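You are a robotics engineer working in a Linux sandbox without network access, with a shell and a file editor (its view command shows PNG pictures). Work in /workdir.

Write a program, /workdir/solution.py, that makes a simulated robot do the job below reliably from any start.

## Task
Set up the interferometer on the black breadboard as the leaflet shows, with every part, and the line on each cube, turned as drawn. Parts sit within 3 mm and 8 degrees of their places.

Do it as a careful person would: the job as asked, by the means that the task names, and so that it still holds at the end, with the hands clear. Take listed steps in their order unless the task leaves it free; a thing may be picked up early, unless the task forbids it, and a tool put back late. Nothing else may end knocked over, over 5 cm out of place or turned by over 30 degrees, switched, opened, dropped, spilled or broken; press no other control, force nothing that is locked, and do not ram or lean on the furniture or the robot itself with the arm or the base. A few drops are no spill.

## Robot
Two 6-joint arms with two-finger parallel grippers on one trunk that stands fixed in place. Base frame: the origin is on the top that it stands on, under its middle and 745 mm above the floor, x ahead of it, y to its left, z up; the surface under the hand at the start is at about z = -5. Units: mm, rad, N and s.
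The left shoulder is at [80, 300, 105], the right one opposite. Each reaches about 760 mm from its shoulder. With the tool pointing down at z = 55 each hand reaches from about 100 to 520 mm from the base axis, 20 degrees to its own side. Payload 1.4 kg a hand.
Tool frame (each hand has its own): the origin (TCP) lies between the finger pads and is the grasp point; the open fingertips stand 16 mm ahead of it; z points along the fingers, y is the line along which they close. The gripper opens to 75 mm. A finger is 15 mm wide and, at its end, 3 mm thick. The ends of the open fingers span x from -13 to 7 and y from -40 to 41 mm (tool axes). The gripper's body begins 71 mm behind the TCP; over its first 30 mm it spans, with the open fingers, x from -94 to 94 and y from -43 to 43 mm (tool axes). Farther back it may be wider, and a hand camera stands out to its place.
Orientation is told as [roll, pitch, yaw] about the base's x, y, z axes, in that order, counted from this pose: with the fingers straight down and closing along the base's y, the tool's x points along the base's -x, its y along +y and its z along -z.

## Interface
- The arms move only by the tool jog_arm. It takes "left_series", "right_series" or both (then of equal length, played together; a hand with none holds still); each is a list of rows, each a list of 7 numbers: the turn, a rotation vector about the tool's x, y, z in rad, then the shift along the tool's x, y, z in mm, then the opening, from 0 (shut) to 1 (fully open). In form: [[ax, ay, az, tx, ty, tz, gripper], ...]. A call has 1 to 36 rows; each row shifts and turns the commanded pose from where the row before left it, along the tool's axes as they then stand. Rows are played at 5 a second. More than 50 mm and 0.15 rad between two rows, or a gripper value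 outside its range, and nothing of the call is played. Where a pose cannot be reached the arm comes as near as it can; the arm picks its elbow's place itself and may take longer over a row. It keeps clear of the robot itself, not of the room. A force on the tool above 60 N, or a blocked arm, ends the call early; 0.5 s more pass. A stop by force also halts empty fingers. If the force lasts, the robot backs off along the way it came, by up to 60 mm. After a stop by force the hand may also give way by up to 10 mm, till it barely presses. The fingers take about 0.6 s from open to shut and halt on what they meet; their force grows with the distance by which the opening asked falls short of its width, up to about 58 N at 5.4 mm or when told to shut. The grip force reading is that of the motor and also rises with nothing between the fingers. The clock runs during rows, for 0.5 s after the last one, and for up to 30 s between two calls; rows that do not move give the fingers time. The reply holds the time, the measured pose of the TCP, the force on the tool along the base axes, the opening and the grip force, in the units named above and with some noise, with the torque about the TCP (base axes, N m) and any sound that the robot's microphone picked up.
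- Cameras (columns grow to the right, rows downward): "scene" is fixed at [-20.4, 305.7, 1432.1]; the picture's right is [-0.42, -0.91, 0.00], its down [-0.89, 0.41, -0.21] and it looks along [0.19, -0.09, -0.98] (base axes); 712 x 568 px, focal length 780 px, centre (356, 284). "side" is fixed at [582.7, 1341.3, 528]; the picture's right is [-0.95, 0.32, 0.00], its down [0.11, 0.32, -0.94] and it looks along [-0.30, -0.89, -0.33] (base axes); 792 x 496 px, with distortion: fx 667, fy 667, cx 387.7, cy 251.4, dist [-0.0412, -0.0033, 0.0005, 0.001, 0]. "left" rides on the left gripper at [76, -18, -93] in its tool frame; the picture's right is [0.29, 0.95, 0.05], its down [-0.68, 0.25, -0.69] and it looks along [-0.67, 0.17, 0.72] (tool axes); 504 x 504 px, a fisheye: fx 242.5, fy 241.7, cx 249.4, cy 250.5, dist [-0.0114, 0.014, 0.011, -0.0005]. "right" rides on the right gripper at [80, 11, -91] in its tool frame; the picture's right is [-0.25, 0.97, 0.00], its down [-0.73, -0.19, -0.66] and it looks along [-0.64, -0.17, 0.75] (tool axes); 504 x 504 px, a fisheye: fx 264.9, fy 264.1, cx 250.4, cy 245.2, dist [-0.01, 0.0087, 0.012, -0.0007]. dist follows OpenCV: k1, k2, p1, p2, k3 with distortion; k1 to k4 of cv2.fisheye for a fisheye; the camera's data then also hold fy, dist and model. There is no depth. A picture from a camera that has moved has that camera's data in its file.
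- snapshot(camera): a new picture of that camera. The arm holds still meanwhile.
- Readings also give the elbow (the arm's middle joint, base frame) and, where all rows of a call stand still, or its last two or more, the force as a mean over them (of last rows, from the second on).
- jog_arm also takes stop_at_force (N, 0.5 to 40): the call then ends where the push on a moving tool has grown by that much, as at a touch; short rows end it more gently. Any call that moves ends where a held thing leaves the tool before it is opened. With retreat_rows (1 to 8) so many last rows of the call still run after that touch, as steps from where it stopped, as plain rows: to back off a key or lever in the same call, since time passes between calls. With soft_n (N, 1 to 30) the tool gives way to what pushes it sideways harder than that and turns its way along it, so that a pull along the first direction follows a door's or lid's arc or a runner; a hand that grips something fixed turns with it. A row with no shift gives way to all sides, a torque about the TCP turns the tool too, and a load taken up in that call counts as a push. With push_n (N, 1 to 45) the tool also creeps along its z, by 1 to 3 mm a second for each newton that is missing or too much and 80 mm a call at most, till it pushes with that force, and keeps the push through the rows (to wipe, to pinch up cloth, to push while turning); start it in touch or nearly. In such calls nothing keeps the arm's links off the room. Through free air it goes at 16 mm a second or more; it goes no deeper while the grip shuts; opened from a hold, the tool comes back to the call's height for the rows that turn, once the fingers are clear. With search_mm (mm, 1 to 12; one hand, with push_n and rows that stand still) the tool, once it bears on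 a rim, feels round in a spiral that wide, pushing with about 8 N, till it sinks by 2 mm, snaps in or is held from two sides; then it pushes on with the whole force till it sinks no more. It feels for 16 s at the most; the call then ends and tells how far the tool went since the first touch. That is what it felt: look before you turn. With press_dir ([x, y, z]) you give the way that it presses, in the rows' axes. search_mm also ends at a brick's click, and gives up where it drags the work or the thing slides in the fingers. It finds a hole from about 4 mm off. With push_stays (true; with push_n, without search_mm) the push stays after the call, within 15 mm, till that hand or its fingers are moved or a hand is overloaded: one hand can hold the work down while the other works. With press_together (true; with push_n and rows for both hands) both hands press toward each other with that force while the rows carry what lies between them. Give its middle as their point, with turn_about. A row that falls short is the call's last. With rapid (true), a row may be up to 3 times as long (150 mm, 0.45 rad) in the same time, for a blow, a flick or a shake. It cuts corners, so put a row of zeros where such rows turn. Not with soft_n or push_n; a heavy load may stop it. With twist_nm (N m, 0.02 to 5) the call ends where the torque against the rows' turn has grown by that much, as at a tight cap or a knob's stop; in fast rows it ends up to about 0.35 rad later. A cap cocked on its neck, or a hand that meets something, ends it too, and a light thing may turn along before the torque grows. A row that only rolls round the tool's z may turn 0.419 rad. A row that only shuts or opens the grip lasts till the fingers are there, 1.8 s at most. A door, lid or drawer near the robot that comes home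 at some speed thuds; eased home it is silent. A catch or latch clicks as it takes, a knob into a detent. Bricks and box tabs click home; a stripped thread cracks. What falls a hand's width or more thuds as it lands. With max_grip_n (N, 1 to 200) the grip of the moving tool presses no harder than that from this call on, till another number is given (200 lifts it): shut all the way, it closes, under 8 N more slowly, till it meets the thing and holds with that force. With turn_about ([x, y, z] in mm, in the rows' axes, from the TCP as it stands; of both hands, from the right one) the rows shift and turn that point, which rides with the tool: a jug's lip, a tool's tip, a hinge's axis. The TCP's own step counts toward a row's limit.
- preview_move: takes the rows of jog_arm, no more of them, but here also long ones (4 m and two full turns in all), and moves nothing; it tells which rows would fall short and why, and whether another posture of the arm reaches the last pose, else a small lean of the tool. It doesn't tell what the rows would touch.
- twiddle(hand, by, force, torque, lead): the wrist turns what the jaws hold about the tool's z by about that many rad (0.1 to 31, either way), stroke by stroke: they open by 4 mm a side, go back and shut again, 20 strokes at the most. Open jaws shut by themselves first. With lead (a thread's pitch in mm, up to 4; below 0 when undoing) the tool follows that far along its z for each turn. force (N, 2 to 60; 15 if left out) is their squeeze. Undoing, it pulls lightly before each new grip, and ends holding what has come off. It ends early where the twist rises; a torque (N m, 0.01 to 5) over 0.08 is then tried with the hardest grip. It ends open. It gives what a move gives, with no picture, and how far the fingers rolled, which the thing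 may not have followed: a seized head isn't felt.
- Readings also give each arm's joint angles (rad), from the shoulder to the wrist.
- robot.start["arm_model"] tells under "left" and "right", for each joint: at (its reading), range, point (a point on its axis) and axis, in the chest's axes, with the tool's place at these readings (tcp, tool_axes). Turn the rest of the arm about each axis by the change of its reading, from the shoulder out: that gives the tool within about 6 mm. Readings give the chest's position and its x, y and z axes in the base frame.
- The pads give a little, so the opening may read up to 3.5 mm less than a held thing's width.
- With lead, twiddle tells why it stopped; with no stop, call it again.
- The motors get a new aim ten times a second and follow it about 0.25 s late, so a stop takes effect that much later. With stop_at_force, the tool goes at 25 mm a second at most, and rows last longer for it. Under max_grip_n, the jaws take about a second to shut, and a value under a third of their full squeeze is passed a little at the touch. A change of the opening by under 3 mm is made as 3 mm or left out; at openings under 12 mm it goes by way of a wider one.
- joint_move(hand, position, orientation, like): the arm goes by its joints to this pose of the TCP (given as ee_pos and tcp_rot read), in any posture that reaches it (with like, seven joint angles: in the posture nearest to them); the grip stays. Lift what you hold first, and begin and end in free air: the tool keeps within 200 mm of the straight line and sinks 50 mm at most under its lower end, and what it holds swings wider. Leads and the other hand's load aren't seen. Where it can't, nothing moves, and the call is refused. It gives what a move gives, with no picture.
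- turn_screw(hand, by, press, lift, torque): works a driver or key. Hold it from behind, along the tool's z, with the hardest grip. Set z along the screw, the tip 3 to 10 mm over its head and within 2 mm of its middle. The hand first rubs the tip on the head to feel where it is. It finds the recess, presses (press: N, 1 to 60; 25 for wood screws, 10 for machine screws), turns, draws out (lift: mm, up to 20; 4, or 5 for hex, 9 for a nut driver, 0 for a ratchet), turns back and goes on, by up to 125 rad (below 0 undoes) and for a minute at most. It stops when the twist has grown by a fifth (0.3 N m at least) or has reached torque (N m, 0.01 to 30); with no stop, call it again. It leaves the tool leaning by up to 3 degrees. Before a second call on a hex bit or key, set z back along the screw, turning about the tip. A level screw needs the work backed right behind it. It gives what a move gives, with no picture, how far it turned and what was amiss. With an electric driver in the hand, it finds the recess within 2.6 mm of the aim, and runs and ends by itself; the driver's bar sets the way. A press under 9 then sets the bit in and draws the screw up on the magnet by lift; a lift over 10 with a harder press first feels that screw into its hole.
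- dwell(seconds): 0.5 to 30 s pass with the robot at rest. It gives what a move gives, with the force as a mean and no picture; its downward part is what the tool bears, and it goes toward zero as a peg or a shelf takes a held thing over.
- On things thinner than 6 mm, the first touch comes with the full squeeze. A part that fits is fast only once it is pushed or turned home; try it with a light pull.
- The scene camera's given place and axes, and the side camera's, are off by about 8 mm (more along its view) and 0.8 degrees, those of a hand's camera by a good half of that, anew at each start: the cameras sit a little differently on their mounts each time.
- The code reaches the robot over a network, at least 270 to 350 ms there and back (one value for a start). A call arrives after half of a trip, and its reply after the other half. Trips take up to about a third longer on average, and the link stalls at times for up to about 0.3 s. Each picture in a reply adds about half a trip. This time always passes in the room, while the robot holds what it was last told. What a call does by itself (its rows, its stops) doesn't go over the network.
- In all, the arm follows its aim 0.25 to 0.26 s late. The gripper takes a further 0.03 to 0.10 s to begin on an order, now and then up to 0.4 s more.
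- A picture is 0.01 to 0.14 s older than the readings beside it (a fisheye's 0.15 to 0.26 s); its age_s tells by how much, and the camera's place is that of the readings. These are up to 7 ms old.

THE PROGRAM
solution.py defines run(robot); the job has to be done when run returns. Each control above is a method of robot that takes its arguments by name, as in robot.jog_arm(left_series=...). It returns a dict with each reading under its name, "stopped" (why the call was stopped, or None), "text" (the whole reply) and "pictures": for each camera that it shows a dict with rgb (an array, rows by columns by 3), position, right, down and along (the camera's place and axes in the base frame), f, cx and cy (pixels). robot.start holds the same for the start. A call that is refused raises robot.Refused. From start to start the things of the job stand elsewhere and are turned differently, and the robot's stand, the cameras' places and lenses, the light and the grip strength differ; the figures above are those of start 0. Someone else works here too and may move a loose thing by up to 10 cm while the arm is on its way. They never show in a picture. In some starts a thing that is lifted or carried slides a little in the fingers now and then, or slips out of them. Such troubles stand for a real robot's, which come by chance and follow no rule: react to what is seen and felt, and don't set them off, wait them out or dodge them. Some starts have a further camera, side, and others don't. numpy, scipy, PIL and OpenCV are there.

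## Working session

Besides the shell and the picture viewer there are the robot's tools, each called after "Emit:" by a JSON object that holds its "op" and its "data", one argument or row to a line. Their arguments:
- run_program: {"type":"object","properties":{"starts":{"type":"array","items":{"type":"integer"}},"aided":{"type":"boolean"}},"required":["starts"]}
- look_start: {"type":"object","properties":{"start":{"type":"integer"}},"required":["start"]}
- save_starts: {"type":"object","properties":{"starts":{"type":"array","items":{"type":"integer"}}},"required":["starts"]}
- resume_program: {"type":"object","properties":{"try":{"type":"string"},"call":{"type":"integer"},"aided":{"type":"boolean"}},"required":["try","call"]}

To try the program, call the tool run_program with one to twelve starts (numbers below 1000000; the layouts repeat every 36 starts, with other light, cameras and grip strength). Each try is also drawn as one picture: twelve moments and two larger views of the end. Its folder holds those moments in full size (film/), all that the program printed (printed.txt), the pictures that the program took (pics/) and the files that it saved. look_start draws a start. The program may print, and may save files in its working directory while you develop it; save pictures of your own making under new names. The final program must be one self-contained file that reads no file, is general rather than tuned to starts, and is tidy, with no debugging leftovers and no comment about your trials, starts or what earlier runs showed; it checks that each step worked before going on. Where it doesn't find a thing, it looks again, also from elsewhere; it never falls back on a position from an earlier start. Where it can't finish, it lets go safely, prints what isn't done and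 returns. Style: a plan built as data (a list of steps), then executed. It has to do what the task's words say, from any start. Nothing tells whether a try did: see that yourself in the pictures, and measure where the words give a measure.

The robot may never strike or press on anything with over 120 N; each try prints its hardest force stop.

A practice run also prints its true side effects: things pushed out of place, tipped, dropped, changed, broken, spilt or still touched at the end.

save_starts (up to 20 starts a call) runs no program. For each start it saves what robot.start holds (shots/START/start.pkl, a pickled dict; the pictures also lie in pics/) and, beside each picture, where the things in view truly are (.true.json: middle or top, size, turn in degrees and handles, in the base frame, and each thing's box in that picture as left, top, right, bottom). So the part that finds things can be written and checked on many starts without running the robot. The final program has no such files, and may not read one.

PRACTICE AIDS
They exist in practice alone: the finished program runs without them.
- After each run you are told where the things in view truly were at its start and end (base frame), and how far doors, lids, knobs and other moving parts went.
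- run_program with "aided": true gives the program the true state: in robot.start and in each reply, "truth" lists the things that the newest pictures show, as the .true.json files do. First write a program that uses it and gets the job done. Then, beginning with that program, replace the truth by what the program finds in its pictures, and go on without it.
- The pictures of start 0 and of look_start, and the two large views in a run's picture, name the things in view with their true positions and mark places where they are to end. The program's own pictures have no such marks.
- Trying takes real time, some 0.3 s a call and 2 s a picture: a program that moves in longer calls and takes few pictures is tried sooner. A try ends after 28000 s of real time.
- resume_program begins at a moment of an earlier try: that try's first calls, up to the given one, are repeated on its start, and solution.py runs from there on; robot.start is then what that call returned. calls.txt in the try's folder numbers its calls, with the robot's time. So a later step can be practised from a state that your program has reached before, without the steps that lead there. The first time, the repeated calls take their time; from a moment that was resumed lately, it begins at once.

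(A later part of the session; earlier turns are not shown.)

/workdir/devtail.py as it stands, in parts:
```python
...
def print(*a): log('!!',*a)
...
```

View /workdir/runs/035_start261/film.png

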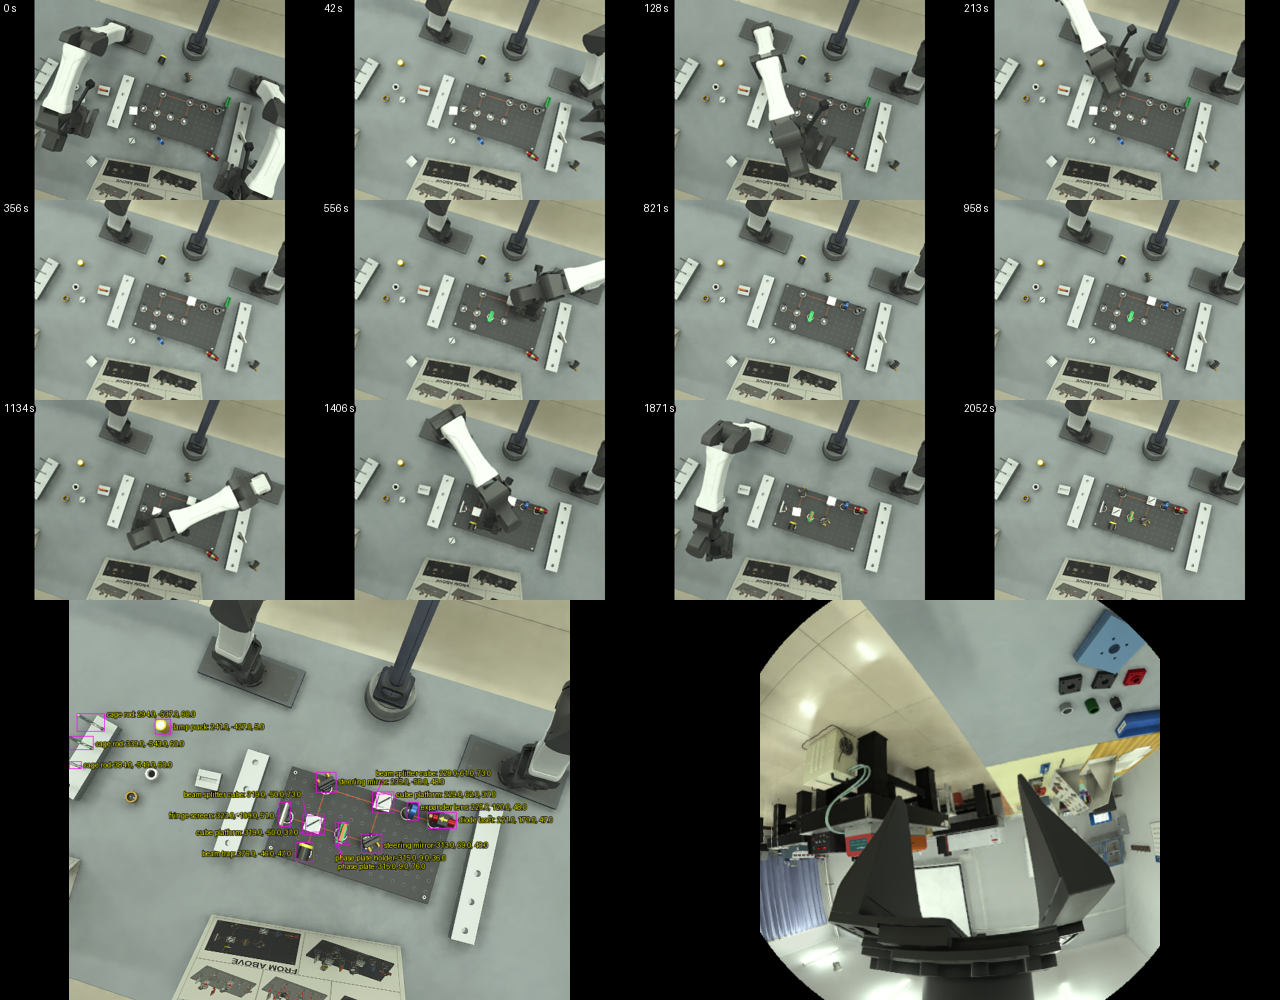

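```bash
cd /workdir && cat > judge.py <<'E'
import numpy as np,sys
from scipy.optimize import least_squares
import itertools
# rows: laser, lens, pf, pf, mi, mi, holder, screen, trap, cube, cube, plate : x,y,z,yaw
def judge(name,rows):
    r=np.array(rows,float).reshape(12,4)
    best=None
    for a,b,c in itertools.product((0,1),repeat=3):
        pf=[(-25,-75),(100,12.5)]; mi=[((100,-75),-135),((-25,12.5),45)]
        plan=[((-150,-75),0,360),((-87.5,-75),90,180),(pf[a],0,90),(pf[1-a],0,90),(*mi[b],360),(*mi[1-b],360),((37.5,12.5),90,180),((162.5,12.5),90,180),((100,75),0,360),(pf[c],0,180),(pf[1-c],0,180),((37.5,12.5),90,180)]
        P=np.array([p[0][0]+1j*p[0][1] for p in plan])
        # offsets of the middle from the post axis
        P[0]+=1; P[8]+=-1.2j
        for k in (4,5): P[k]+=-2.7*np.exp(1j*np.radians(plan[k][1]-90))
        Z=r[:,0]+1j*r[:,1]
        m,t=np.linalg.lstsq(np.c_[P,np.ones(12)],Z,None)[0]
        e=np.abs(m*P+t-Z)
        if best is None or e.sum()<best[0].sum():
            yaw=np.degrees(np.angle(m))
            dy=np.array([(r[k,3]-yaw-p[1]+p[2]/2)%p[2]-p[2]/2 for k,p in enumerate(plan)])
            h=np.array([42.5,43.8,31.6,31.6,43.8,43.8,30.5,47,42.2,70,70,73])*abs(m)
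            dz=r[:,2]-h; dz-=np.median(dz)
            best=e,dy,dz,abs(m)
    e,dy,dz,s=best
    print(name,'scale %.3f'%s,'max xy %.1f mm'%e.max(),'max z %.1f mm'%np.abs(dz).max(),'max turn %.1f deg'%np.abs(dy).max(), np.round(dy).astype(int))
for line in open('ends.txt'):
    w=line.split()
    if w: judge(w[0],w[1:])
E
cat > ends.txt <<'E'
144 262 321 52 -95 257 263 53 175 253 203 42 -93 327 77 42 176 241 82 53 130 338 198 53 -49 331 137 41 -6 322 18 56 -4 385 73 52 -94 327 77 78 86 253 203 78 -94 331 137 81 174
183 207 -11 58 -88 210 -77 60 -177 313 -270 47 -88 214 -143 47 93 308 -136 60 -42 219 -276 60 138 309 -203 46 -176 316 -336 63 3 377 -267 58 -88 313 -271 87 92 214 -142 87 -87 309 -203 91 -177
221 257 118 54 -91 257 61 55 -180 256 4 44 180 336 -113 44 -88 339 5 55 -45 254 -114 55 135 337 -55 43 -1 336 -170 58 1 393 -113 54 -90 337 -113 79 92 257 4 79 -89 337 -54 82 -1
261 221 179 47 -86 225 120 48 -179 229 62 37 -85 319 -50 37 94 313 69 48 -41 235 -58 48 139 315 9 36 3 323 -109 51 -176 376 -46 47 -86 228 61 73 95 319 -50 73 94 315 9 76 3
E
python3 judge.py; sed -n 1000,1560p solution.py
```

```text
144 scale 0.956 max xy 0.5 mm max z 0.7 mm max turn 1.5 deg [-1 -1  1  0 -1  0 -2  0  0  0  0 -2]
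183 scale 1.057 max xy 1.2 mm max z 0.6 mm max turn 1.1 deg [-1  0 -1  0  0  0  1  0 -1 -1  0  0]
221 scale 0.924 max xy 0.8 mm max z 0.5 mm max turn 2.4 deg [-1  0  0  2  0  0 -1  1  0  2  1 -1]
261 scale 0.942 max xy 1.1 mm max z 0.3 mm max turn 2.9 deg [ 0 -3  1  0  0  0 -1  0  0  1  0 -1]

def peaks_among(points, scores, apart, count):
    peaks = []
    while len(peaks) < count and scores.max(initial=0) > 0.1:
        peaks.append(points[scores.argmax()])
        scores[norm(points - peaks[-1], axis=1) < apart] = 0
    return peaks


def standing_turns(kind, step=15):
    return spin(EZ, np.arange(0, kind.period - 1e-6, step * DEG))


def lying_turns(poses, size, step):
    yaws = spin(EZ, np.arange(0, 360, step) * DEG)
    return (yaws[:, None] @ rescaled(poses, size)).reshape(-1, 4, 4)


def nearest_views(views, point, count):
    """The views that show a point best, no two from the same direction."""
    def detail(view):
        return sight(view.T[:3, 3], point) ** 0.4 * view.lens.focal[0] / norm(view.T[:3, 3] - point)

    chosen = []
    for view in sorted(filter(detail, views[::-1]), key=detail, reverse=True):
        alike = [unit(view.T[:3, 3] - point) @ unit(other.T[:3, 3] - point) > 0.98 for other in chosen]
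        if len(chosen) < count and not any(alike) and view.shows(point + grid(*[(-10, 10)] * 3)).all():
            chosen.append(view)
    return chosen


def best_matches(kind, size, views, turns, places, count=1):
    """The best (score, pose) pairs among the given turns, each at the best of the places."""
    found = []
    for turn in turns:
        poses = pose(at=places) @ turn
        scores = match(kind.shape, size, poses, views)
        found.append((scores.max(), poses[scores.argmax()]))
    return sorted(found, key=lambda entry: -entry[0])[:count]


def patch_round(place, reach, step):
    steps = np.arange(-round(reach / step), round(reach / step) + 1) * step
    offsets = grid(steps, steps, [0])
    return place + offsets[norm(offsets, axis=1) < reach + step / 2]


def fit_resting(kind, size, views, turns, place, reach):
    """Pose of a part that rests within reach of a place, in about one of these turns."""
    fits = [refine(kind.shape, size, T, views, (0, 0, 0.2, 4, 4, 0), pose(at=place), (3, 2, 1.5))
            for _, T in best_matches(kind, size, views, turns, patch_round(place, reach, 2), 3 + len(turns) // 25)]
    return max(fits, key=lambda fit: match(kind.shape, size, fit, views)[0])


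def fit_near(kind, size, views, T, reach):
    """Pose of a part that may have been shifted within reach of T, and turned a little."""
    turns = spin(EZ, np.arange(-12, 13, 4) * DEG) @ pose(turn_of(T))
    fits = [refine(kind.shape, size, start, views, (0, 0, 0.1, reach / 3, reach / 3, 0.5), reaches=(3, 2, 1.5, 1.5))
            for _, start in [(0, T)] + best_matches(kind, size, views, turns, patch_round(T[:3, 3], reach, 1), 2)]
    return max(fits, key=lambda fit: outline_match(kind.shape, size, fit, views))


def fit_held(kind, size, view, T, downs, leeway):
    """Pose, in the tool frame, of a part that was at T and may since have rolled, or slid one of these ways."""
    moves = nudge(grid(np.arange(-8, 9, 2) * DEG, [0], [0], [0], [0], np.arange(-6, 16, 1.5)))
    fits = []
    for frame in spin(EY, downs):
        starts = frame @ moves @ inv(frame) @ T
        fits += [refine(kind.shape, size, start, [view], (0.015, 0, 0.01, leeway, 0.3, 1.5), frame, (3, 2, 1.5, 1.5))
                 for start in [T, *starts[np.argsort(-match(kind.shape, size, starts, [view]))[:8]]]]
    return max(fits, key=lambda fit: outline_match(kind.shape, size, fit, [view])
               * (1 - 0.12 * ramp(norm(fit - T), 1, 6)))


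def find_blobs(paint, radius, views, points, odds, count):
    """Those of the points where, given some odds for each, the views best agree on a lump of this paint and radius."""
    votes, voters = np.zeros(len(points)), np.full(len(points), 0.5)
    for view in views:
        sums = cv2.integral(view.paints[paint] * ((view.bare_table == 0) | (paint == "tinge")), sdepth=cv2.CV_32F) / 255
        scale = view.lens.focal[0] / norm(points - view.T[:3, 3], axis=1)
        seen = view.shows(points) & (scale > 0.4) & (scale < 2)
        pixels, scale = view.project(points[seen]), scale[seen]
        corners = grid((-1, 1), (-1, 1))
        inner, outer = (sample(sums, pixels[:, None] + half[:, None, None] * corners, border=cv2.BORDER_REPLICATE)
                        @ (1, -1, -1, 1) / (4 * half ** 2) for half in (radius * scale, 2 * radius * scale))
        votes[seen] += scale * np.maximum(inner - outer, 0) ** 0.3
        voters[seen] += scale
    scores = votes / voters + odds
    points, scores = points[scores > 0.2], scores[scores > 0.2]
    around = KDTree(points).query_ball_point(points, 9)
    return peaks_among(points, scores * [s >= scores[near].max() for s, near in zip(scores, around)], 12, count)


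def fit_tumbled(kind, size, views, place):
    """Pose of a part that lies anyhow, with its mark near a place."""
    chance = np.random.default_rng(0)
    centred = pose(at=-size * np.array(kind.mark.centre))
    turns = pose(Rotation.random(int(350 * kind.period), chance).as_rotvec()) @ centred
    found = best_matches(kind, size, views, turns, place + grid(*[(-4, 0, 4)] * 3), 60)
    for spread, count in ((1, 40), (0.7, 20), (0.4, 6)):
        trials = [about(place, nudge(chance.normal(0, spread * np.repeat([0.12, 2.5], 3), (250, 6)))) @ T
                  for _, T in found]
        scores = [match(kind.shape, size, poses, views) for poses in trials]
        found = sorted([(s.max(), poses[s.argmax()]) for s, poses in zip(scores, trials)], key=lambda e: -e[0])[:count]
    fits = [refine(kind.shape, size, T, views, np.repeat([0.1, 3], 3), pose(at=place)) for _, T in found]
    return max(fits, key=lambda T: outline_match(kind.shape, size, T, views) * match(kind.shape, size, T, views)[0])


# ---------------------------------------------------------------- arms

class Trouble(Exception):
    """Something didn't go as planned."""


class NoWay(Trouble):
    """A move was given up before it began."""


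class Lost(Trouble):
    """A part is no longer where it was believed to be."""


def effort(poses):
    """For each step along a series of poses, the share of one row's limit that it takes."""
    steps = nudge_of(inv(poses[:-1]) @ poses[1:])
    return np.maximum(norm(steps[:, :3], axis=1) / 0.145, norm(steps[:, 3:], axis=1) / 48)


def between(knots, at):
    """Linear interpolation between the rows of knots, at fractional row numbers."""
    return np.stack([np.interp(at, np.arange(len(knots)), column) for column in np.transpose(knots)], -1)


def eased(knots, pace=0.85):
    """A path through joint angles that starts and ends gently."""
    fine = between(knots, np.linspace(0, len(knots) - 1, 12 * len(knots) - 11))
    spent = np.r_[0, np.cumsum(effort(forward(fine)) + 1e-9)]
    count = int(spent[-1] / pace) + 3
    speed = np.minimum(np.minimum(np.arange(count), np.arange(count)[::-1]) + 1, 3)
    return between(fine, np.interp(np.cumsum(speed) / speed.sum() * spent[-1], spent, np.arange(len(fine))))


class Arm:
    """One arm: moves it along joint paths, allowing for friction, and takes its pictures."""

    def __init__(self, robot, hand):
        self.robot, self.hand = robot, hand
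        self.side = 1 if hand == "left" else -1
        self.foot, self.other_arm = shift(60, 300 * self.side, 105), (60, -270 * self.side)
        mount = inv(self.read_pose(robot.start)) @ camera_pose(robot.start["pictures"][hand])
        self.model = ArmModel(self.foot[:3, 3], mount)
        self.rest = np.array([95 * self.side, -14, -10, 72, 0, 0]) * DEG
        self.command = self.motors = self.read_motors(robot.start)
        self.slack, self.lead = np.zeros(6), np.zeros(6)
        self.asked_opening = self.opening = robot.start[hand + "_opening"]
        self.load = np.zeros((0, 3))
        self.first_view = self.view(robot.start["pictures"][hand])

    def read_pose(self, reply):
        turn = Rotation.from_euler("xyz", reply[self.hand + "_tcp_rot"]).as_rotvec()
        return pose(turn, reply[self.hand + "_ee_pos"]) @ POINT_DOWN

    def read_motors(self, reply):
        """The motor angles that best suit both the joint readings and the pose reading."""
        j = reply[self.hand + "_joint angles"]
        q = np.array([-self.side * j[0], j[1], j[3] - np.pi / 2, j[4],
                      self.side * (j[5] - np.pi / 2), -self.side * j[6]])
        trials = forward(q + 0.04 * DEG * np.vstack([np.zeros(6), np.eye(6)]))
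        gaps = nudge_of(inv(self.read_pose(reply)) @ self.foot @ trials) / np.repeat([0.06 * DEG, 0.3], 3)
        J = gaps[1:] - gaps[0]
        return q - 0.04 * DEG * np.linalg.solve(J @ J.T + np.eye(6), J @ gaps[0])

    @property
    def angles(self):
        return self.motors + self.slack

    @property
    def tool(self):
        return self.model.tool(self.angles)

    def rows(self, commands):
        """The series that takes the commanded pose through these joint angles, at the asked opening."""
        poses = forward(np.array([self.command, *commands]))
        grip = float(np.clip(self.asked_opening / FULL_OPENING, 0, 1))
        return {self.hand + "_series": [[*map(float, step), grip] for step in nudge_of(inv(poses[:-1]) @ poses[1:])]}

    def play(self, commands, **options):
        """Command these joint angles, one to a row; returns why the call ended early, if it did."""
        reply = self.robot.jog_arm(**self.rows(commands), **options)
        motors = self.read_motors(reply)
        self.slack = np.clip(self.slack - (motors - self.motors), -PLAY, PLAY)
        self.motors, self.opening = motors, reply[self.hand + "_opening"]
        ended = reply["stopped"] or ("out of reach" if "out of reach" in reply["text"] else None)
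        self.command = motors if ended else commands[-1]
        return ended

    def can_follow(self, path):
        """Whether the robot finds this path clear of itself."""
        rows = self.rows(path[::-(len(path) // 36 + 1)][::-1])
        return "would fall short" not in self.robot.preview_move(**rows)["text"]

    def follow(self, path):
        """Go through these joint angles, with the command leading each moving joint by its friction."""
        steps = np.diff([self.angles, *path], axis=0)
        limit = (DRAG + PLAY) * (np.abs(steps).sum(0) > LEAST_TURN)
        commands, self.lead = [self.command], self.command - self.angles
        for q, step in zip(path, steps):
            self.lead = np.clip(self.lead + 2 * limit * step / LEAST_TURN, -limit, limit)
            pieces = int(1.05 * effort(forward(np.array([commands[-1], q + self.lead])))[0]) + 1
            commands += list(np.linspace(commands[-1], q + self.lead, pieces + 1)[1:])
        commands = np.array(commands[1:] + commands[-1:])
        for chunk in np.array_split(commands, -(-len(commands) // 36)):
            ended = self.play(chunk)
            if ended:
                raise Trouble(f"the {self.hand} arm was stopped: {ended}")

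    def trim(self, share):
        """In free air, what remains between command and reading is an offset to allow for."""
        self.command = self.command + share * (self.angles + self.lead - self.command)

    def glide(self, T, stride=5):
        """Move the tool straight to T, by so many mm a row."""
        self.follow(self.straight(self.tool, T, stride))

    def straight(self, start, end, stride):
        way = nudge_of(inv(start) @ end)
        count = int(max(norm(way[3:]), 150 * norm(way[:3])) / stride) + 1
        path = self.model.angles(start @ nudge(np.outer(np.arange(1, count + 1) / count, way)))
        if joint_room(path).min() < min(joint_room(self.angles), 0) - 0.03:
            raise NoWay(f"the {self.hand} arm can't go straight there")
        return path

    def bringing(self, point, target):
        """The tool pose that brings a point of the tool to the target without turning the wrist sideways."""
        now, then = apply(inv(self.model.base), [apply(self.tool, point), target])
        swing = spin(EZ, np.arctan2(then[1], then[0]) - np.arctan2(now[1], now[0]))
        T = self.model.base @ swing @ inv(self.model.base) @ self.tool
        return pose(at=target - apply(T, point)) @ T

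    def come_down(self, point, target, within):
        """Lower a point of the tool to the target, again and again until it arrives near enough or is blocked."""
        heights = [0]
        for attempt in range(9):
            T = self.bringing(point, target)
            above = shift(z=9) @ T
            self.follow([*self.straight(self.tool, above, 5), *self.straight(above, T, 2)])
            gap = apply(self.tool, point) - target
            heights.append(gap[2])
            if min(heights[-2:]) > 6:
                return
            self.trim(0.7 if attempt < 2 else 0.45)
            if norm(gap / (within, within, 2.8)) < 1 + 0.1 * attempt:
                return

    def relax(self):
        """Stop pressing on whatever the tool touches."""
        self.play(np.linspace(self.command, self.motors, 4)[1:])

    def set_opening(self, opening, **options):
        self.asked_opening = min(opening, FULL_OPENING)
        self.play([self.command] * 3, **options)

    def risk(self, room, q, points=None):
        """The price of nearness to the room and the other arm; points in the tool frame stand for the hand."""
        if points is None:
            points = np.vstack([hand_points(max(self.opening, self.asked_opening), self.model.mount), self.load])
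        points = np.concatenate([apply(self.model.tool(q), points), apply(self.model.base, forearm_points(q))], -2)
        return room.risk(points) + 12 * ramp(norm(points[..., :2] - self.other_arm, axis=-1).min(-1), 85, 50)

    def raised(self, q, height):
        """Joint angles with the tool higher up, leaning outward no more than that takes."""
        T = self.model.tool(q)
        across = apply(spin(EZ, q[0]), EY)
        ways = self.model.angles(shift(z=height) @ about(T[:3, 3], spin(across, -np.arange(0, 50, 4) * DEG)) @ T)
        fit = joint_room(ways) > min(0.04, joint_room(q) - 1e-3)
        if fit.any():
            return ways[fit.argmax()]
        return q - np.eye(6)[1] * height / max(norm((T - self.foot)[:2, 3]), 300)

    def lifted(self, T, height):
        """A tool pose higher up: straight above, unless that is out of reach."""
        above = shift(z=height) @ T
        if joint_room(self.model.angles(above)) > -0.02:
            return above
        return self.model.tool(self.raised(self.model.angles(T), height))

    def rise(self, height):
        self.follow(eased(np.array([self.raised(self.angles, h) for h in np.linspace(0, height, 4)]), 0.2))

    def way_price(self, room, knots):
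        """The price of a path for its length and its risks. It may lead out of a tight spot, but into none."""
        steps = effort(self.model.tool(knots))
        path = between(knots, np.concatenate([i + spaced(0, 1, 0.4 / (n + 0.1)) for i, n in enumerate(steps)]))
        tools = self.model.tool(path)
        low = apply(tools, np.vstack([16 * EZ, self.load]))[1:, :, 2].min(1) < room.table + PART_HEIGHT + 10
        risk = self.risk(room, path) + Room.BLOCKED * (joint_room(path) < 0)
        risk[np.logical_and.accumulate(risk >= Room.BLOCKED)] /= 20
        return ((1 + 3 * risk[1:]) @ effort(tools) + 0.15 * low @ norm(np.diff(tools[:, :2, 3], axis=0), axis=1)
                + Room.BLOCKED * (risk.max() >= Room.BLOCKED))

    def ways(self, goal):
        """Families of paths to these joint angles, from the direct to the roundabout."""
        rises, falls = ([self.raised(q, height) for height in (0, 30, 60, 100, 140, 190)] for q in (self.angles, goal))
        for swing, bend in ((0.5, 0.5), (0.4, 1), (0.6, 0), (0, 1), (1, 0)):
            share = np.array([swing] + [bend] * 5)
            yield [rises[:up + 1] + [rises[up] + share * (falls[down] - rises[up])] + falls[down::-1]
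                   for up, down in itertools.product(range(6), repeat=2)]
        for postures in self.viewpoints[:120, 1:].reshape(3, -1, 5):
            yield [rises[:4] + [np.r_[self.angles[0], q], np.r_[goal[0], q]] + falls[3::-1] for q in postures]

    def travel(self, room, goal, onward=()):
        """Go to the joint angles by the least risky way over the obstacles, if it can go onward from there."""
        for ways in self.ways(goal):
            prices = [self.way_price(room, np.array(knots)) for knots in ways]
            path = eased(np.array(ways[np.argmin(prices)]))
            if min(prices) < Room.BLOCKED and self.can_follow([*path, *onward]):
                self.follow(path)
                self.trim(0.5)
                return
        raise NoWay(f"the {self.hand} arm has no clear way")

    @cached_property
    def viewpoints(self):
        """Many joint angles that hold the hand above the parts, looking down or ahead."""
        swing, radius, height, turn, lean, aside = np.random.default_rng(0).uniform(
            (-2.3, 80, 25, -1.7, -0.9, -0.5), (2.3, 560, 130, 1.7, 0.2, 0.5), (14000, 6)).T
        q = backward(spin(EZ, swing) @ shift(radius, 0, PART_HEIGHT + height - self.foot[2, 3])
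                     @ spin(EY, lean) @ spin(EX, aside) @ spin(EZ, turn) @ POINT_DOWN)
        return q[(joint_room(q) > 0.05) & (self.side * q[:, 0] > -1.4)]

    def would_see(self, q, points):
        """For each of these joint angles: which points the camera would show, and where it would be."""
        cameras = np.float32(self.model.tool(q) @ self.model.mount)
        eyes = cameras[:, None, :3, 3]
        pixels = self.first_view.lens.project((np.float32(points) - eyes) @ cameras[:, :3, :3])
        return sample(cv2.erode(self.first_view.valid, np.ones((49, 49))), pixels) > 0.9, eyes

    def view(self, picture, holding=False):
        """The picture with the hand masked out, unless it is of a part between the fingers."""
        hulls = [] if holding else hand_hulls(self.opening)
        return View(picture, self.tool @ self.model.mount, [apply(inv(self.model.mount), hull) for hull in hulls])

    def look(self, holding=False):
        return self.view(self.robot.snapshot(camera=self.hand)["pictures"][self.hand], holding)


# ---------------------------------------------------------------- the bench

HOLDER_TOP, HOLDER_FLOOR = 38, 4
HOLDER = Shape(pillar((0, HOLDER_TOP), 12.5, "black"), box(10, (-21, -12), (22, 32), "black"))
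HOLDERS = [(-150, -75), (-87.5, -75), (-25, -75), (100, -75), (-25, 12.5), (37.5, 12.5), (100, 12.5),
           (162.5, 12.5), (100, 75)]
# How far a stand lifts the parts that come in one.
STAND_FLOORS = {"screen": 4, "plate": 5}


def spread_out(points, count):
    """Indices of some of the points, as far from each other as can be."""
    chosen = [norm(points - points.mean(0), axis=1).argmin()]
    while len(chosen) < min(count, len(points)):
        chosen.append(norm(points[:, None] - points[chosen], axis=2).min(1).argmax())
    return chosen


class Part:
    def __init__(self, kind, pose):
        self.kind, self.pose = kind, pose
        self.has_post = "steel" in kind.shape.paints

    @property
    def fallen(self):
        return lean_of(self.pose) > 0.3


class Bench:
    """The arms, the board and the things around them, as far as they have been measured."""

    def __init__(self, robot):
        self.robot = robot
        self.arms = [Arm(robot, hand) for hand in ("left", "right")]
        self.scene_pose = camera_pose(robot.start["pictures"]["scene"])
        self.overviews = [View(robot.start["pictures"]["scene"], self.scene_pose)]
        self.views, self.parts, self.failed_grips = [], [], []
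        self.board, self.size, self.table, self.backdrop = None, 1.0, 0.0, None

    def overview(self):
        view = View(self.robot.snapshot(camera="scene")["pictures"]["scene"], self.scene_pose)
        self.views, self.overviews = [view], self.overviews[:2] + [view]
        return view

    def fold_arms(self):
        for arm in self.arms:
            arm.asked_opening = FULL_OPENING
            arm.follow(eased(np.array([arm.angles, np.r_[arm.angles[0], arm.rest[1:]], arm.rest])))

    def park(self, room, but=None):
        """Fold the arms out of the way; one that is hemmed in rises first."""
        for arm in 3 * self.arms:
            if arm is not but and np.abs(arm.angles - arm.rest).max() > 0.1:
                try:
                    arm.travel(room, arm.rest)
                except Trouble:
                    arm.rise(50)

    def visit(self, arm, q):
        """Bring the open hand to a viewpoint, if it has a way there."""
        self.park(self.blind_room, but=arm)
        arm.asked_opening = FULL_OPENING
        try:
            arm.travel(self.blind_room, q)
        except Trouble:
            return False
        return True

    def on_board(self, T):
        return rescaled(inv(self.board) @ T, 1 / self.size)

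    def holder_gap(self, part):
        return norm(self.on_board(part.pose)[:2, 3] - HOLDERS, axis=1).min()

    def drift(self, view):
        """The small motion from where the arm reckons its view to be to where the board's holes put it."""
        seen = sight_board_closely(view, self.on_board(view.T), 4)
        if not seen:
            return np.eye(4)
        return fuse(view.T, ARM_NOISE, self.board @ rescaled(seen.camera, self.size), seen.spread) @ inv(view.T)

    def set_board(self, board, size):
        self.board, self.size = board, size
        self.table = board[2, 3] - BOARD_THICK * size
        self.backdrop = backdrop([self.overviews[0], self.overviews[-1]], board, size, self.table)
        self.blind_room = Room(self.table, [np.maximum(heights, PART_HEIGHT + 10) for heights in self.backdrop])

    def room(self, without=None):
        """The obstacles, less the one part that the hand is to touch."""
        things = [(HOLDER, self.board @ shift(x * self.size, y * self.size)) for x, y in HOLDERS]
        things += [(part.kind.shape, part.pose) for part in self.parts if part is not without]
        maps = [heights.copy() for heights in self.backdrop]
        if without:
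            own = self.around(without, 32)
            if without.fallen:
                under = np.zeros(own.shape, np.float32)
                for outline in self.outlines(without):
                    raise_to(under, outline, 1)
                own = cv2.dilate(under, disc(14)) > 0
            for heights in maps[1:]:
                heights[own] = maps[0][own]
        outlines = [apply(T, self.size * outline) for shape, T in things for outline in shape.outlines]
        return Room(self.table, maps, outlines)

    def middle(self, part):
        return apply(part.pose, self.size * part.kind.shape.middle)

    def mark(self, part):
        return apply(part.pose, self.size * np.array(part.kind.mark.centre))

    def outlines(self, part):
        return [apply(part.pose, self.size * outline) for outline in part.kind.shape.outlines]

    def views_of(self, part, count=4):
        return nearest_views(self.views, self.mark(part), count)

    def find_board(self):
        """Find the board roughly; returns how the scene camera sees it."""
        for _ in range(3):
            view = self.overview()
            for board, size in find_board(view):
                sighting = sight_board(view, rescaled(inv(board) @ view.T, 1 / size))
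                if sighting:
                    self.set_board(board, size)
                    return sighting
        raise Trouble("the breadboard isn't in sight")

    def board_viewpoints(self, arm, count):
        """Joint angles, unlike each other, from which the hand's camera sees many holes well."""
        holes = apply(self.board, on_plane(grid(range(-7, 8), range(-3, 4))) * PITCH * self.size)
        shown, eyes = arm.would_see(arm.viewpoints, holes)
        offsets = holes - eyes
        q = arm.viewpoints[np.sum(shown & (np.sum(offsets ** 2, 2) < -480 * offsets[..., 2]), 1) >= 22]
        q = q[arm.risk(self.blind_room, q) == 0]
        return sorted(q[spread_out(q, count)], key=lambda angles: angles[5]) if len(q) >= count else []

    def calibrate(self):
        """Measure the board and the errors of the arms and cameras. An arm that can't see it stays idle."""
        from_above = self.find_board()
        taken = []
        for arm in self.arms:
            for q in self.board_viewpoints(arm, 14):
                if self.visit(arm, q):
                    view = arm.look()
                    taken.append((arm, arm.angles, view, sight_board(view, self.on_board(view.T))))
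        self.park(self.blind_room)
        sightings = [(arm.hand, q, seen) for arm, q, _, seen in taken if seen]
        self.arms = [arm for arm in self.arms if sum(hand == arm.hand for hand, _, _ in sightings) >= 6]
        if not self.arms:
            raise Trouble("the hands' cameras don't make out the breadboard")
        board, size, misfit = calibrate({arm.hand: arm.model for arm in self.arms}, sightings, self.board, self.size)
        if misfit > 4:
            raise Trouble("the arms' readings don't agree with their pictures")
        measured = board @ rescaled(from_above.camera, size)
        self.scene_pose = fuse(self.scene_pose, SCENE_NOISE, measured, from_above.spread)
        for view in self.overviews:
            view.T = self.scene_pose
        for arm, q, view, _ in taken:
            view.T = arm.model.tool(q) @ arm.model.mount
            self.views += [view] if arm in self.arms else []
        self.set_board(board, size)

    @cached_property
    def work_area(self):
        """The cells on the table that an arm can reach."""
        table = cv2.morphologyEx(np.uint8(self.backdrop[1] == 0), cv2.MORPH_CLOSE, disc(130),
                                 borderType=cv2.BORDER_REPLICATE)
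        reach = np.min([norm(CELLS[..., :2] - arm.foot[:2, 3], axis=-1) for arm in self.arms], 0)
        return (((cv2.dilate(table, disc(60)) > 0) | (reach < 200)) & (reach < 700)
                & (self.backdrop[0] < 2 * BOARD_THICK))

    def survey(self, points, times, least):
        """Take close pictures until no further one would show at least so many points that lack some."""
        points = np.float32(points)
        shown, eyes = (np.concatenate(c) for c in zip(*[arm.would_see(arm.viewpoints, points) for arm in self.arms]))
        owners = [(arm, q) for arm in self.arms for q in arm.viewpoints]
        worth = shown * sight(eyes, points) * ramp(norm(points - eyes, axis=2), 440, 230)
        directions = unit(points - eyes)
        lacking, chosen = np.full(len(points), times), []

        def count(seen, direction):
            lacking[seen] -= 1
            worth[(np.einsum("vpk,pk->vp", directions, direction) > 0.93) & seen] = 0

        for view in self.views:
            eye = np.float32(view.T[:3, 3])
            count(view.shows(points) & (norm(points - eye, axis=1) < 400 * sight(eye, points)), unit(points - eye))
        for _ in range(400):
            gains = worth @ np.float32(lacking > 0)
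            best = gains.argmax()
            if gains[best] < least or len(chosen) >= 24:
                break
            arm, q = owners[best]
            if arm.risk(self.blind_room, q, hand_points(FULL_OPENING, arm.model.mount)) == 0:
                chosen.append((arm, q))
                count(worth[best] > 0.2, directions[best])
            worth[best] = 0
        for arm, q in sorted(chosen, key=lambda entry: (entry[0].side, -entry[0].side * entry[1][0])):
            if self.visit(arm, q):
                view = arm.look()
                self.views.append(view.at(self.drift(view) @ view.T))

    def places(self, cells):
        """Points on the table, or on the board where that lies."""
        return CELLS[cells] + np.outer(self.table + self.backdrop[0][cells], EZ)

    def standing(self, kind, cells):
        """Parts of a kind that may stand on these cells."""
        places = self.places(cells) + EZ * self.size * STAND_FLOORS.get(kind.name, 0)
        for place in scan(kind, self.size, self.views, places, 6):
            views = nearest_views(self.views, place + EZ * self.size * kind.mark.centre[2], 6)
            yield Part(kind, fit_resting(kind, self.size, views, standing_turns(kind), place, 4))

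    def lumps(self, kind, cells):
        """Points over these cells where the mark of such a part may be, apart from those of known parts."""
```

Emit:
{"op": "run_program", "data": {
  "starts": [304,344,382,426]
}}

```text
start 304: the program ran to its end; ended at 2037 s after 991 calls; force stops 0; side effects: none; picture: runs/036_start304/film.png
truly, at the start (base frame, mm): diode laser middle [424.0, -38.0, 42.0], turned -43.0 degrees; expander lens middle [423.0, -264.0, 43.0], turned 28.0 degrees; cube platform middle [135.0, 108.0, 31.0], turned 76.0 degrees; cube platform middle [405.0, -128.0, 31.0], turned -58.0 degrees; steering mirror middle [-9.0, -388.0, 43.0], turned 103.0 degrees; steering mirror middle [428.0, -320.0, 43.0], turned -139.0 degrees; phase plate holder middle [180.0, 48.0, 30.0], turned -66.0 degrees; fringe screen middle [365.0, 169.0, 50.0], turned -43.0 degrees; beam trap middle [258.0, 250.0, 41.0], turned -12.0 degrees; beam splitter cube middle [114.0, -144.0, 12.0], turned 149.0 degrees; beam splitter cube middle [459.0, -156.0, 12.0], turned 160.0 degrees; phase plate middle [202.0, -418.0, 27.0], turned 125.0 degrees; post stand middle [365.0, 169.0, 14.0], turned -96.0 degrees; post stand middle [259.0, -308.0, 24.0], turned 73.0 degrees; phase plate stand middle [202.0, -418.0, 8.0], turned -55.0 degrees; leaflet middle [614.0, -98.0, 126.0], turned -100.0 degrees
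truly, at the end (base frame, mm): diode laser middle [222.0, 80.0, 58.0], turned -97.0 degrees; expander lens middle [214.0, 20.0, 60.0], turned -6.0 degrees; cube platform middle [207.0, -41.0, 47.0], turned 172.0 degrees; cube platform middle [278.0, -173.0, 47.0], turned -5.0 degrees; steering mirror middle [190.0, -165.0, 60.0], turned 128.0 degrees; steering mirror middle [294.0, -49.0, 60.0], turned -52.0 degrees; phase plate holder middle [285.0, -112.0, 46.0], turned 174.0 degrees; fringe screen middle [270.0, -234.0, 63.0], turned 174.0 degrees; beam trap middle [338.0, -180.0, 58.0], turned -95.0 degrees; beam splitter cube middle [278.0, -174.0, 85.0], turned 85.0 degrees; beam splitter cube middle [207.0, -42.0, 85.0], turned 82.0 degrees; phase plate middle [285.0, -112.0, 88.0], turned 175.0 degrees; cage rod middle [170.0, -666.0, 63.0], turned -98.0 degrees; cage rod middle [211.0, -672.0, 63.0], turned -98.0 degrees; lamp puck middle [197.0, -585.0, 16.0], turned -79.0 degrees; cage rod middle [253.0, -679.0, 63.0], turned -98.0 degrees
Setback: a part hasn't been found.
All parts are seated as drawn.

start 344: the program ran to its end; ended at 1083 s after 543 calls; force stops 0; side effects: none; picture: runs/036_start344/film.png
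truly, at the start (base frame, mm): diode laser middle [434.0, 137.0, 41.0], turned -119.0 degrees; expander lens middle [219.0, 366.0, 43.0], turned -158.0 degrees; cube platform middle [216.0, -165.0, 31.0], turned 41.0 degrees; cube platform middle [451.0, -18.0, 31.0], turned 179.0 degrees; steering mirror middle [357.0, -459.0, 43.0], turned 63.0 degrees; steering mirror middle [342.0, -195.0, 43.0], turned -18.0 degrees; phase plate holder middle [204.0, 119.0, 29.0], turned 19.0 degrees; fringe screen middle [330.0, 270.0, 50.0], turned -24.0 degrees; beam trap middle [166.0, -37.0, 41.0], turned 34.0 degrees; beam splitter cube middle [157.0, -164.0, 12.0], turned -3.0 degrees; beam splitter cube middle [346.0, -314.0, 12.0], turned -155.0 degrees; phase plate middle [425.0, -366.0, 27.0], turned 76.0 degrees; post stand middle [330.0, 270.0, 13.0], turned -77.0 degrees; post stand middle [341.0, -256.0, 13.0], turned -89.0 degrees; phase plate stand middle [425.0, -366.0, 7.0], turned -104.0 degrees; objective cell middle [476.0, -469.0, 8.0], turned -114.0 degrees
truly, at the end (base frame, mm): diode laser middle [246.0, 139.0, 58.0], turned -89.0 degrees; expander lens middle [247.0, 79.0, 59.0], turned -179.0 degrees; cube platform middle [249.0, 17.0, 47.0], turned 1.0 degrees; cube platform middle [338.0, -104.0, 47.0], turned -178.0 degrees; steering mirror middle [249.0, -108.0, 59.0], turned 137.0 degrees; steering mirror middle [337.0, 21.0, 59.0], turned -43.0 degrees; phase plate holder middle [337.0, -42.0, 46.0], turned 2.0 degrees; fringe screen middle [339.0, -166.0, 62.0], turned -178.0 degrees; beam trap middle [398.0, -103.0, 57.0], turned -88.0 degrees; beam splitter cube middle [337.0, -104.0, 85.0], turned -88.0 degrees; beam splitter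 cube middle [248.0, 17.0, 85.0], turned -89.0 degrees; phase plate middle [337.0, -42.0, 88.0], turned 2.0 degrees; cage rod middle [259.0, -614.0, 70.0], turned -106.0 degrees; cage rod middle [304.0, -627.0, 70.0], turned -106.0 degrees; lamp puck middle [250.0, -525.0, 15.0], turned -121.0 degrees; cage rod middle [349.0, -640.0, 70.0], turned -106.0 degrees
All parts are seated as drawn.

start 382: the program ran to its end; ended at 1428 s after 721 calls; force stops 0; side effects: none; picture: runs/036_start382/film.png
truly, at the start (base frame, mm): diode laser middle [470.0, 493.0, 33.0], turned -160.0 degrees; expander lens middle [249.0, -30.0, 34.0], turned -81.0 degrees; cube platform middle [520.0, -90.0, 22.0], turned 140.0 degrees; cube platform middle [199.0, 252.0, 22.0], turned -6.0 degrees; steering mirror middle [449.0, 191.0, 34.0], turned 130.0 degrees; steering mirror middle [455.0, 274.0, 34.0], turned 69.0 degrees; phase plate holder middle [355.0, -159.0, 21.0], turned -44.0 degrees; fringe screen middle [334.0, 376.0, 40.0], turned 115.0 degrees; beam trap middle [400.0, -211.0, 32.0], turned 158.0 degrees; beam splitter cube middle [179.0, 79.0, 5.0], turned -157.0 degrees; beam splitter cube middle [187.0, -51.0, 5.0], turned -99.0 degrees; phase plate middle [484.0, -192.0, 19.0], turned 98.0 degrees; cage rod middle [423.0, -374.0, 57.0], turned -56.0 degrees; objective cell middle [405.0, -292.0, 2.0], turned -28.0 degrees; cage rod middle [388.0, -397.0, 57.0], turned -56.0 degrees; cage rod middle [353.0, -421.0, 57.0], turned -56.0 degrees
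truly, at the end (base frame, mm): diode laser middle [246.0, 299.0, 48.0], turned -88.0 degrees; expander lens middle [248.0, 242.0, 50.0], turned 2.0 degrees; cube platform middle [338.0, 71.0, 38.0], turned 3.0 degrees; cube platform middle [251.0, 184.0, 38.0], turned 90.0 degrees; steering mirror middle [255.0, 65.0, 50.0], turned 137.0 degrees; steering mirror middle [334.0, 190.0, 50.0], turned -43.0 degrees; phase plate holder middle [336.0, 130.0, 37.0], turned 3.0 degrees; fringe screen middle [341.0, 13.0, 52.0], turned -177.0 degrees; beam trap middle [396.0, 74.0, 48.0], turned -88.0 degrees; beam splitter cube middle [252.0, 183.0, 74.0], turned -90.0 degrees; beam splitter cube middle [338.0, 71.0, 74.0], turned -87.0 degrees; phase plate middle [336.0, 129.0, 77.0], turned 3.0 degrees; cage plate middle [246.0, -741.0, -1.0], turned -115.0 degrees; cage rod middle [318.0, -444.0, 57.0], turned -56.0 degrees; lamp puck middle [237.0, -342.0, 7.0], turned -96.0 degrees; cage rod middle [353.0, -421.0, 57.0], turned -56.0 degrees
Setback: the platform isn't where it was expected.
All parts are seated as drawn.

start 426: the program ran to its end; ended at 1193 s after 581 calls; force stops 0; side effects: none; picture: runs/036_start426/film.png
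truly, at the start (base frame, mm): diode laser middle [445.0, -22.0, 31.0], turned 3.0 degrees; expander lens middle [609.0, -411.0, 33.0], turned 82.0 degrees; cube platform middle [221.0, 194.0, 21.0], turned -23.0 degrees; cube platform middle [519.0, -264.0, 21.0], turned 2.0 degrees; steering mirror middle [510.0, -28.0, 33.0], turned 124.0 degrees; steering mirror middle [236.0, -467.0, 33.0], turned -159.0 degrees; phase plate holder middle [144.0, -453.0, 20.0], turned -69.0 degrees; fringe screen middle [266.0, 71.0, 39.0], turned 53.0 degrees; beam trap middle [428.0, 197.0, 31.0], turned -59.0 degrees; beam splitter cube middle [557.0, -205.0, 4.0], turned 107.0 degrees; beam splitter cube middle [242.0, -226.0, 4.0], turned 59.0 degrees; phase plate middle [340.0, -522.0, 18.0], turned 107.0 degrees; post stand middle [394.0, -399.0, 5.0], turned -82.0 degrees; phase plate stand middle [340.0, -522.0, -1.0], turned -73.0 degrees; post stand middle [266.0, 71.0, 5.0], turned -93.0 degrees; leaflet middle [678.0, -118.0, 117.0], turned -82.0 degrees
truly, at the end (base frame, mm): diode laser middle [264.0, -36.0, 47.0], turned -85.0 degrees; expander lens middle [270.0, -93.0, 48.0], turned -174.0 degrees; cube platform middle [277.0, -151.0, 37.0], turned 5.0 degrees; cube platform middle [371.0, -257.0, 37.0], turned -81.0 degrees; steering mirror middle [288.0, -268.0, 48.0], turned 142.0 degrees; steering mirror middle [359.0, -139.0, 48.0], turned -37.0 degrees; phase plate holder middle [364.0, -199.0, 36.0], turned 6.0 degrees; fringe screen middle [377.0, -314.0, 51.0], turned 7.0 degrees; beam trap middle [427.0, -251.0, 47.0], turned -82.0 degrees; beam splitter cube middle [277.0, -151.0, 72.0], turned 95.0 degrees; beam splitter cube middle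 [371.0, -257.0, 72.0], turned 99.0 degrees; phase plate middle [364.0, -199.0, 75.0], turned -174.0 degrees; lamp puck middle [304.0, -632.0, 6.0], turned -115.0 degrees; cage rod middle [302.0, -777.0, 61.0], turned -59.0 degrees; cage rod middle [341.0, -754.0, 61.0], turned -59.0 degrees; phase plate stand middle [340.0, -521.0, -1.0], turned -74.0 degrees
Setback: the platform isn't where it was expected.
All parts are seated as drawn.
```

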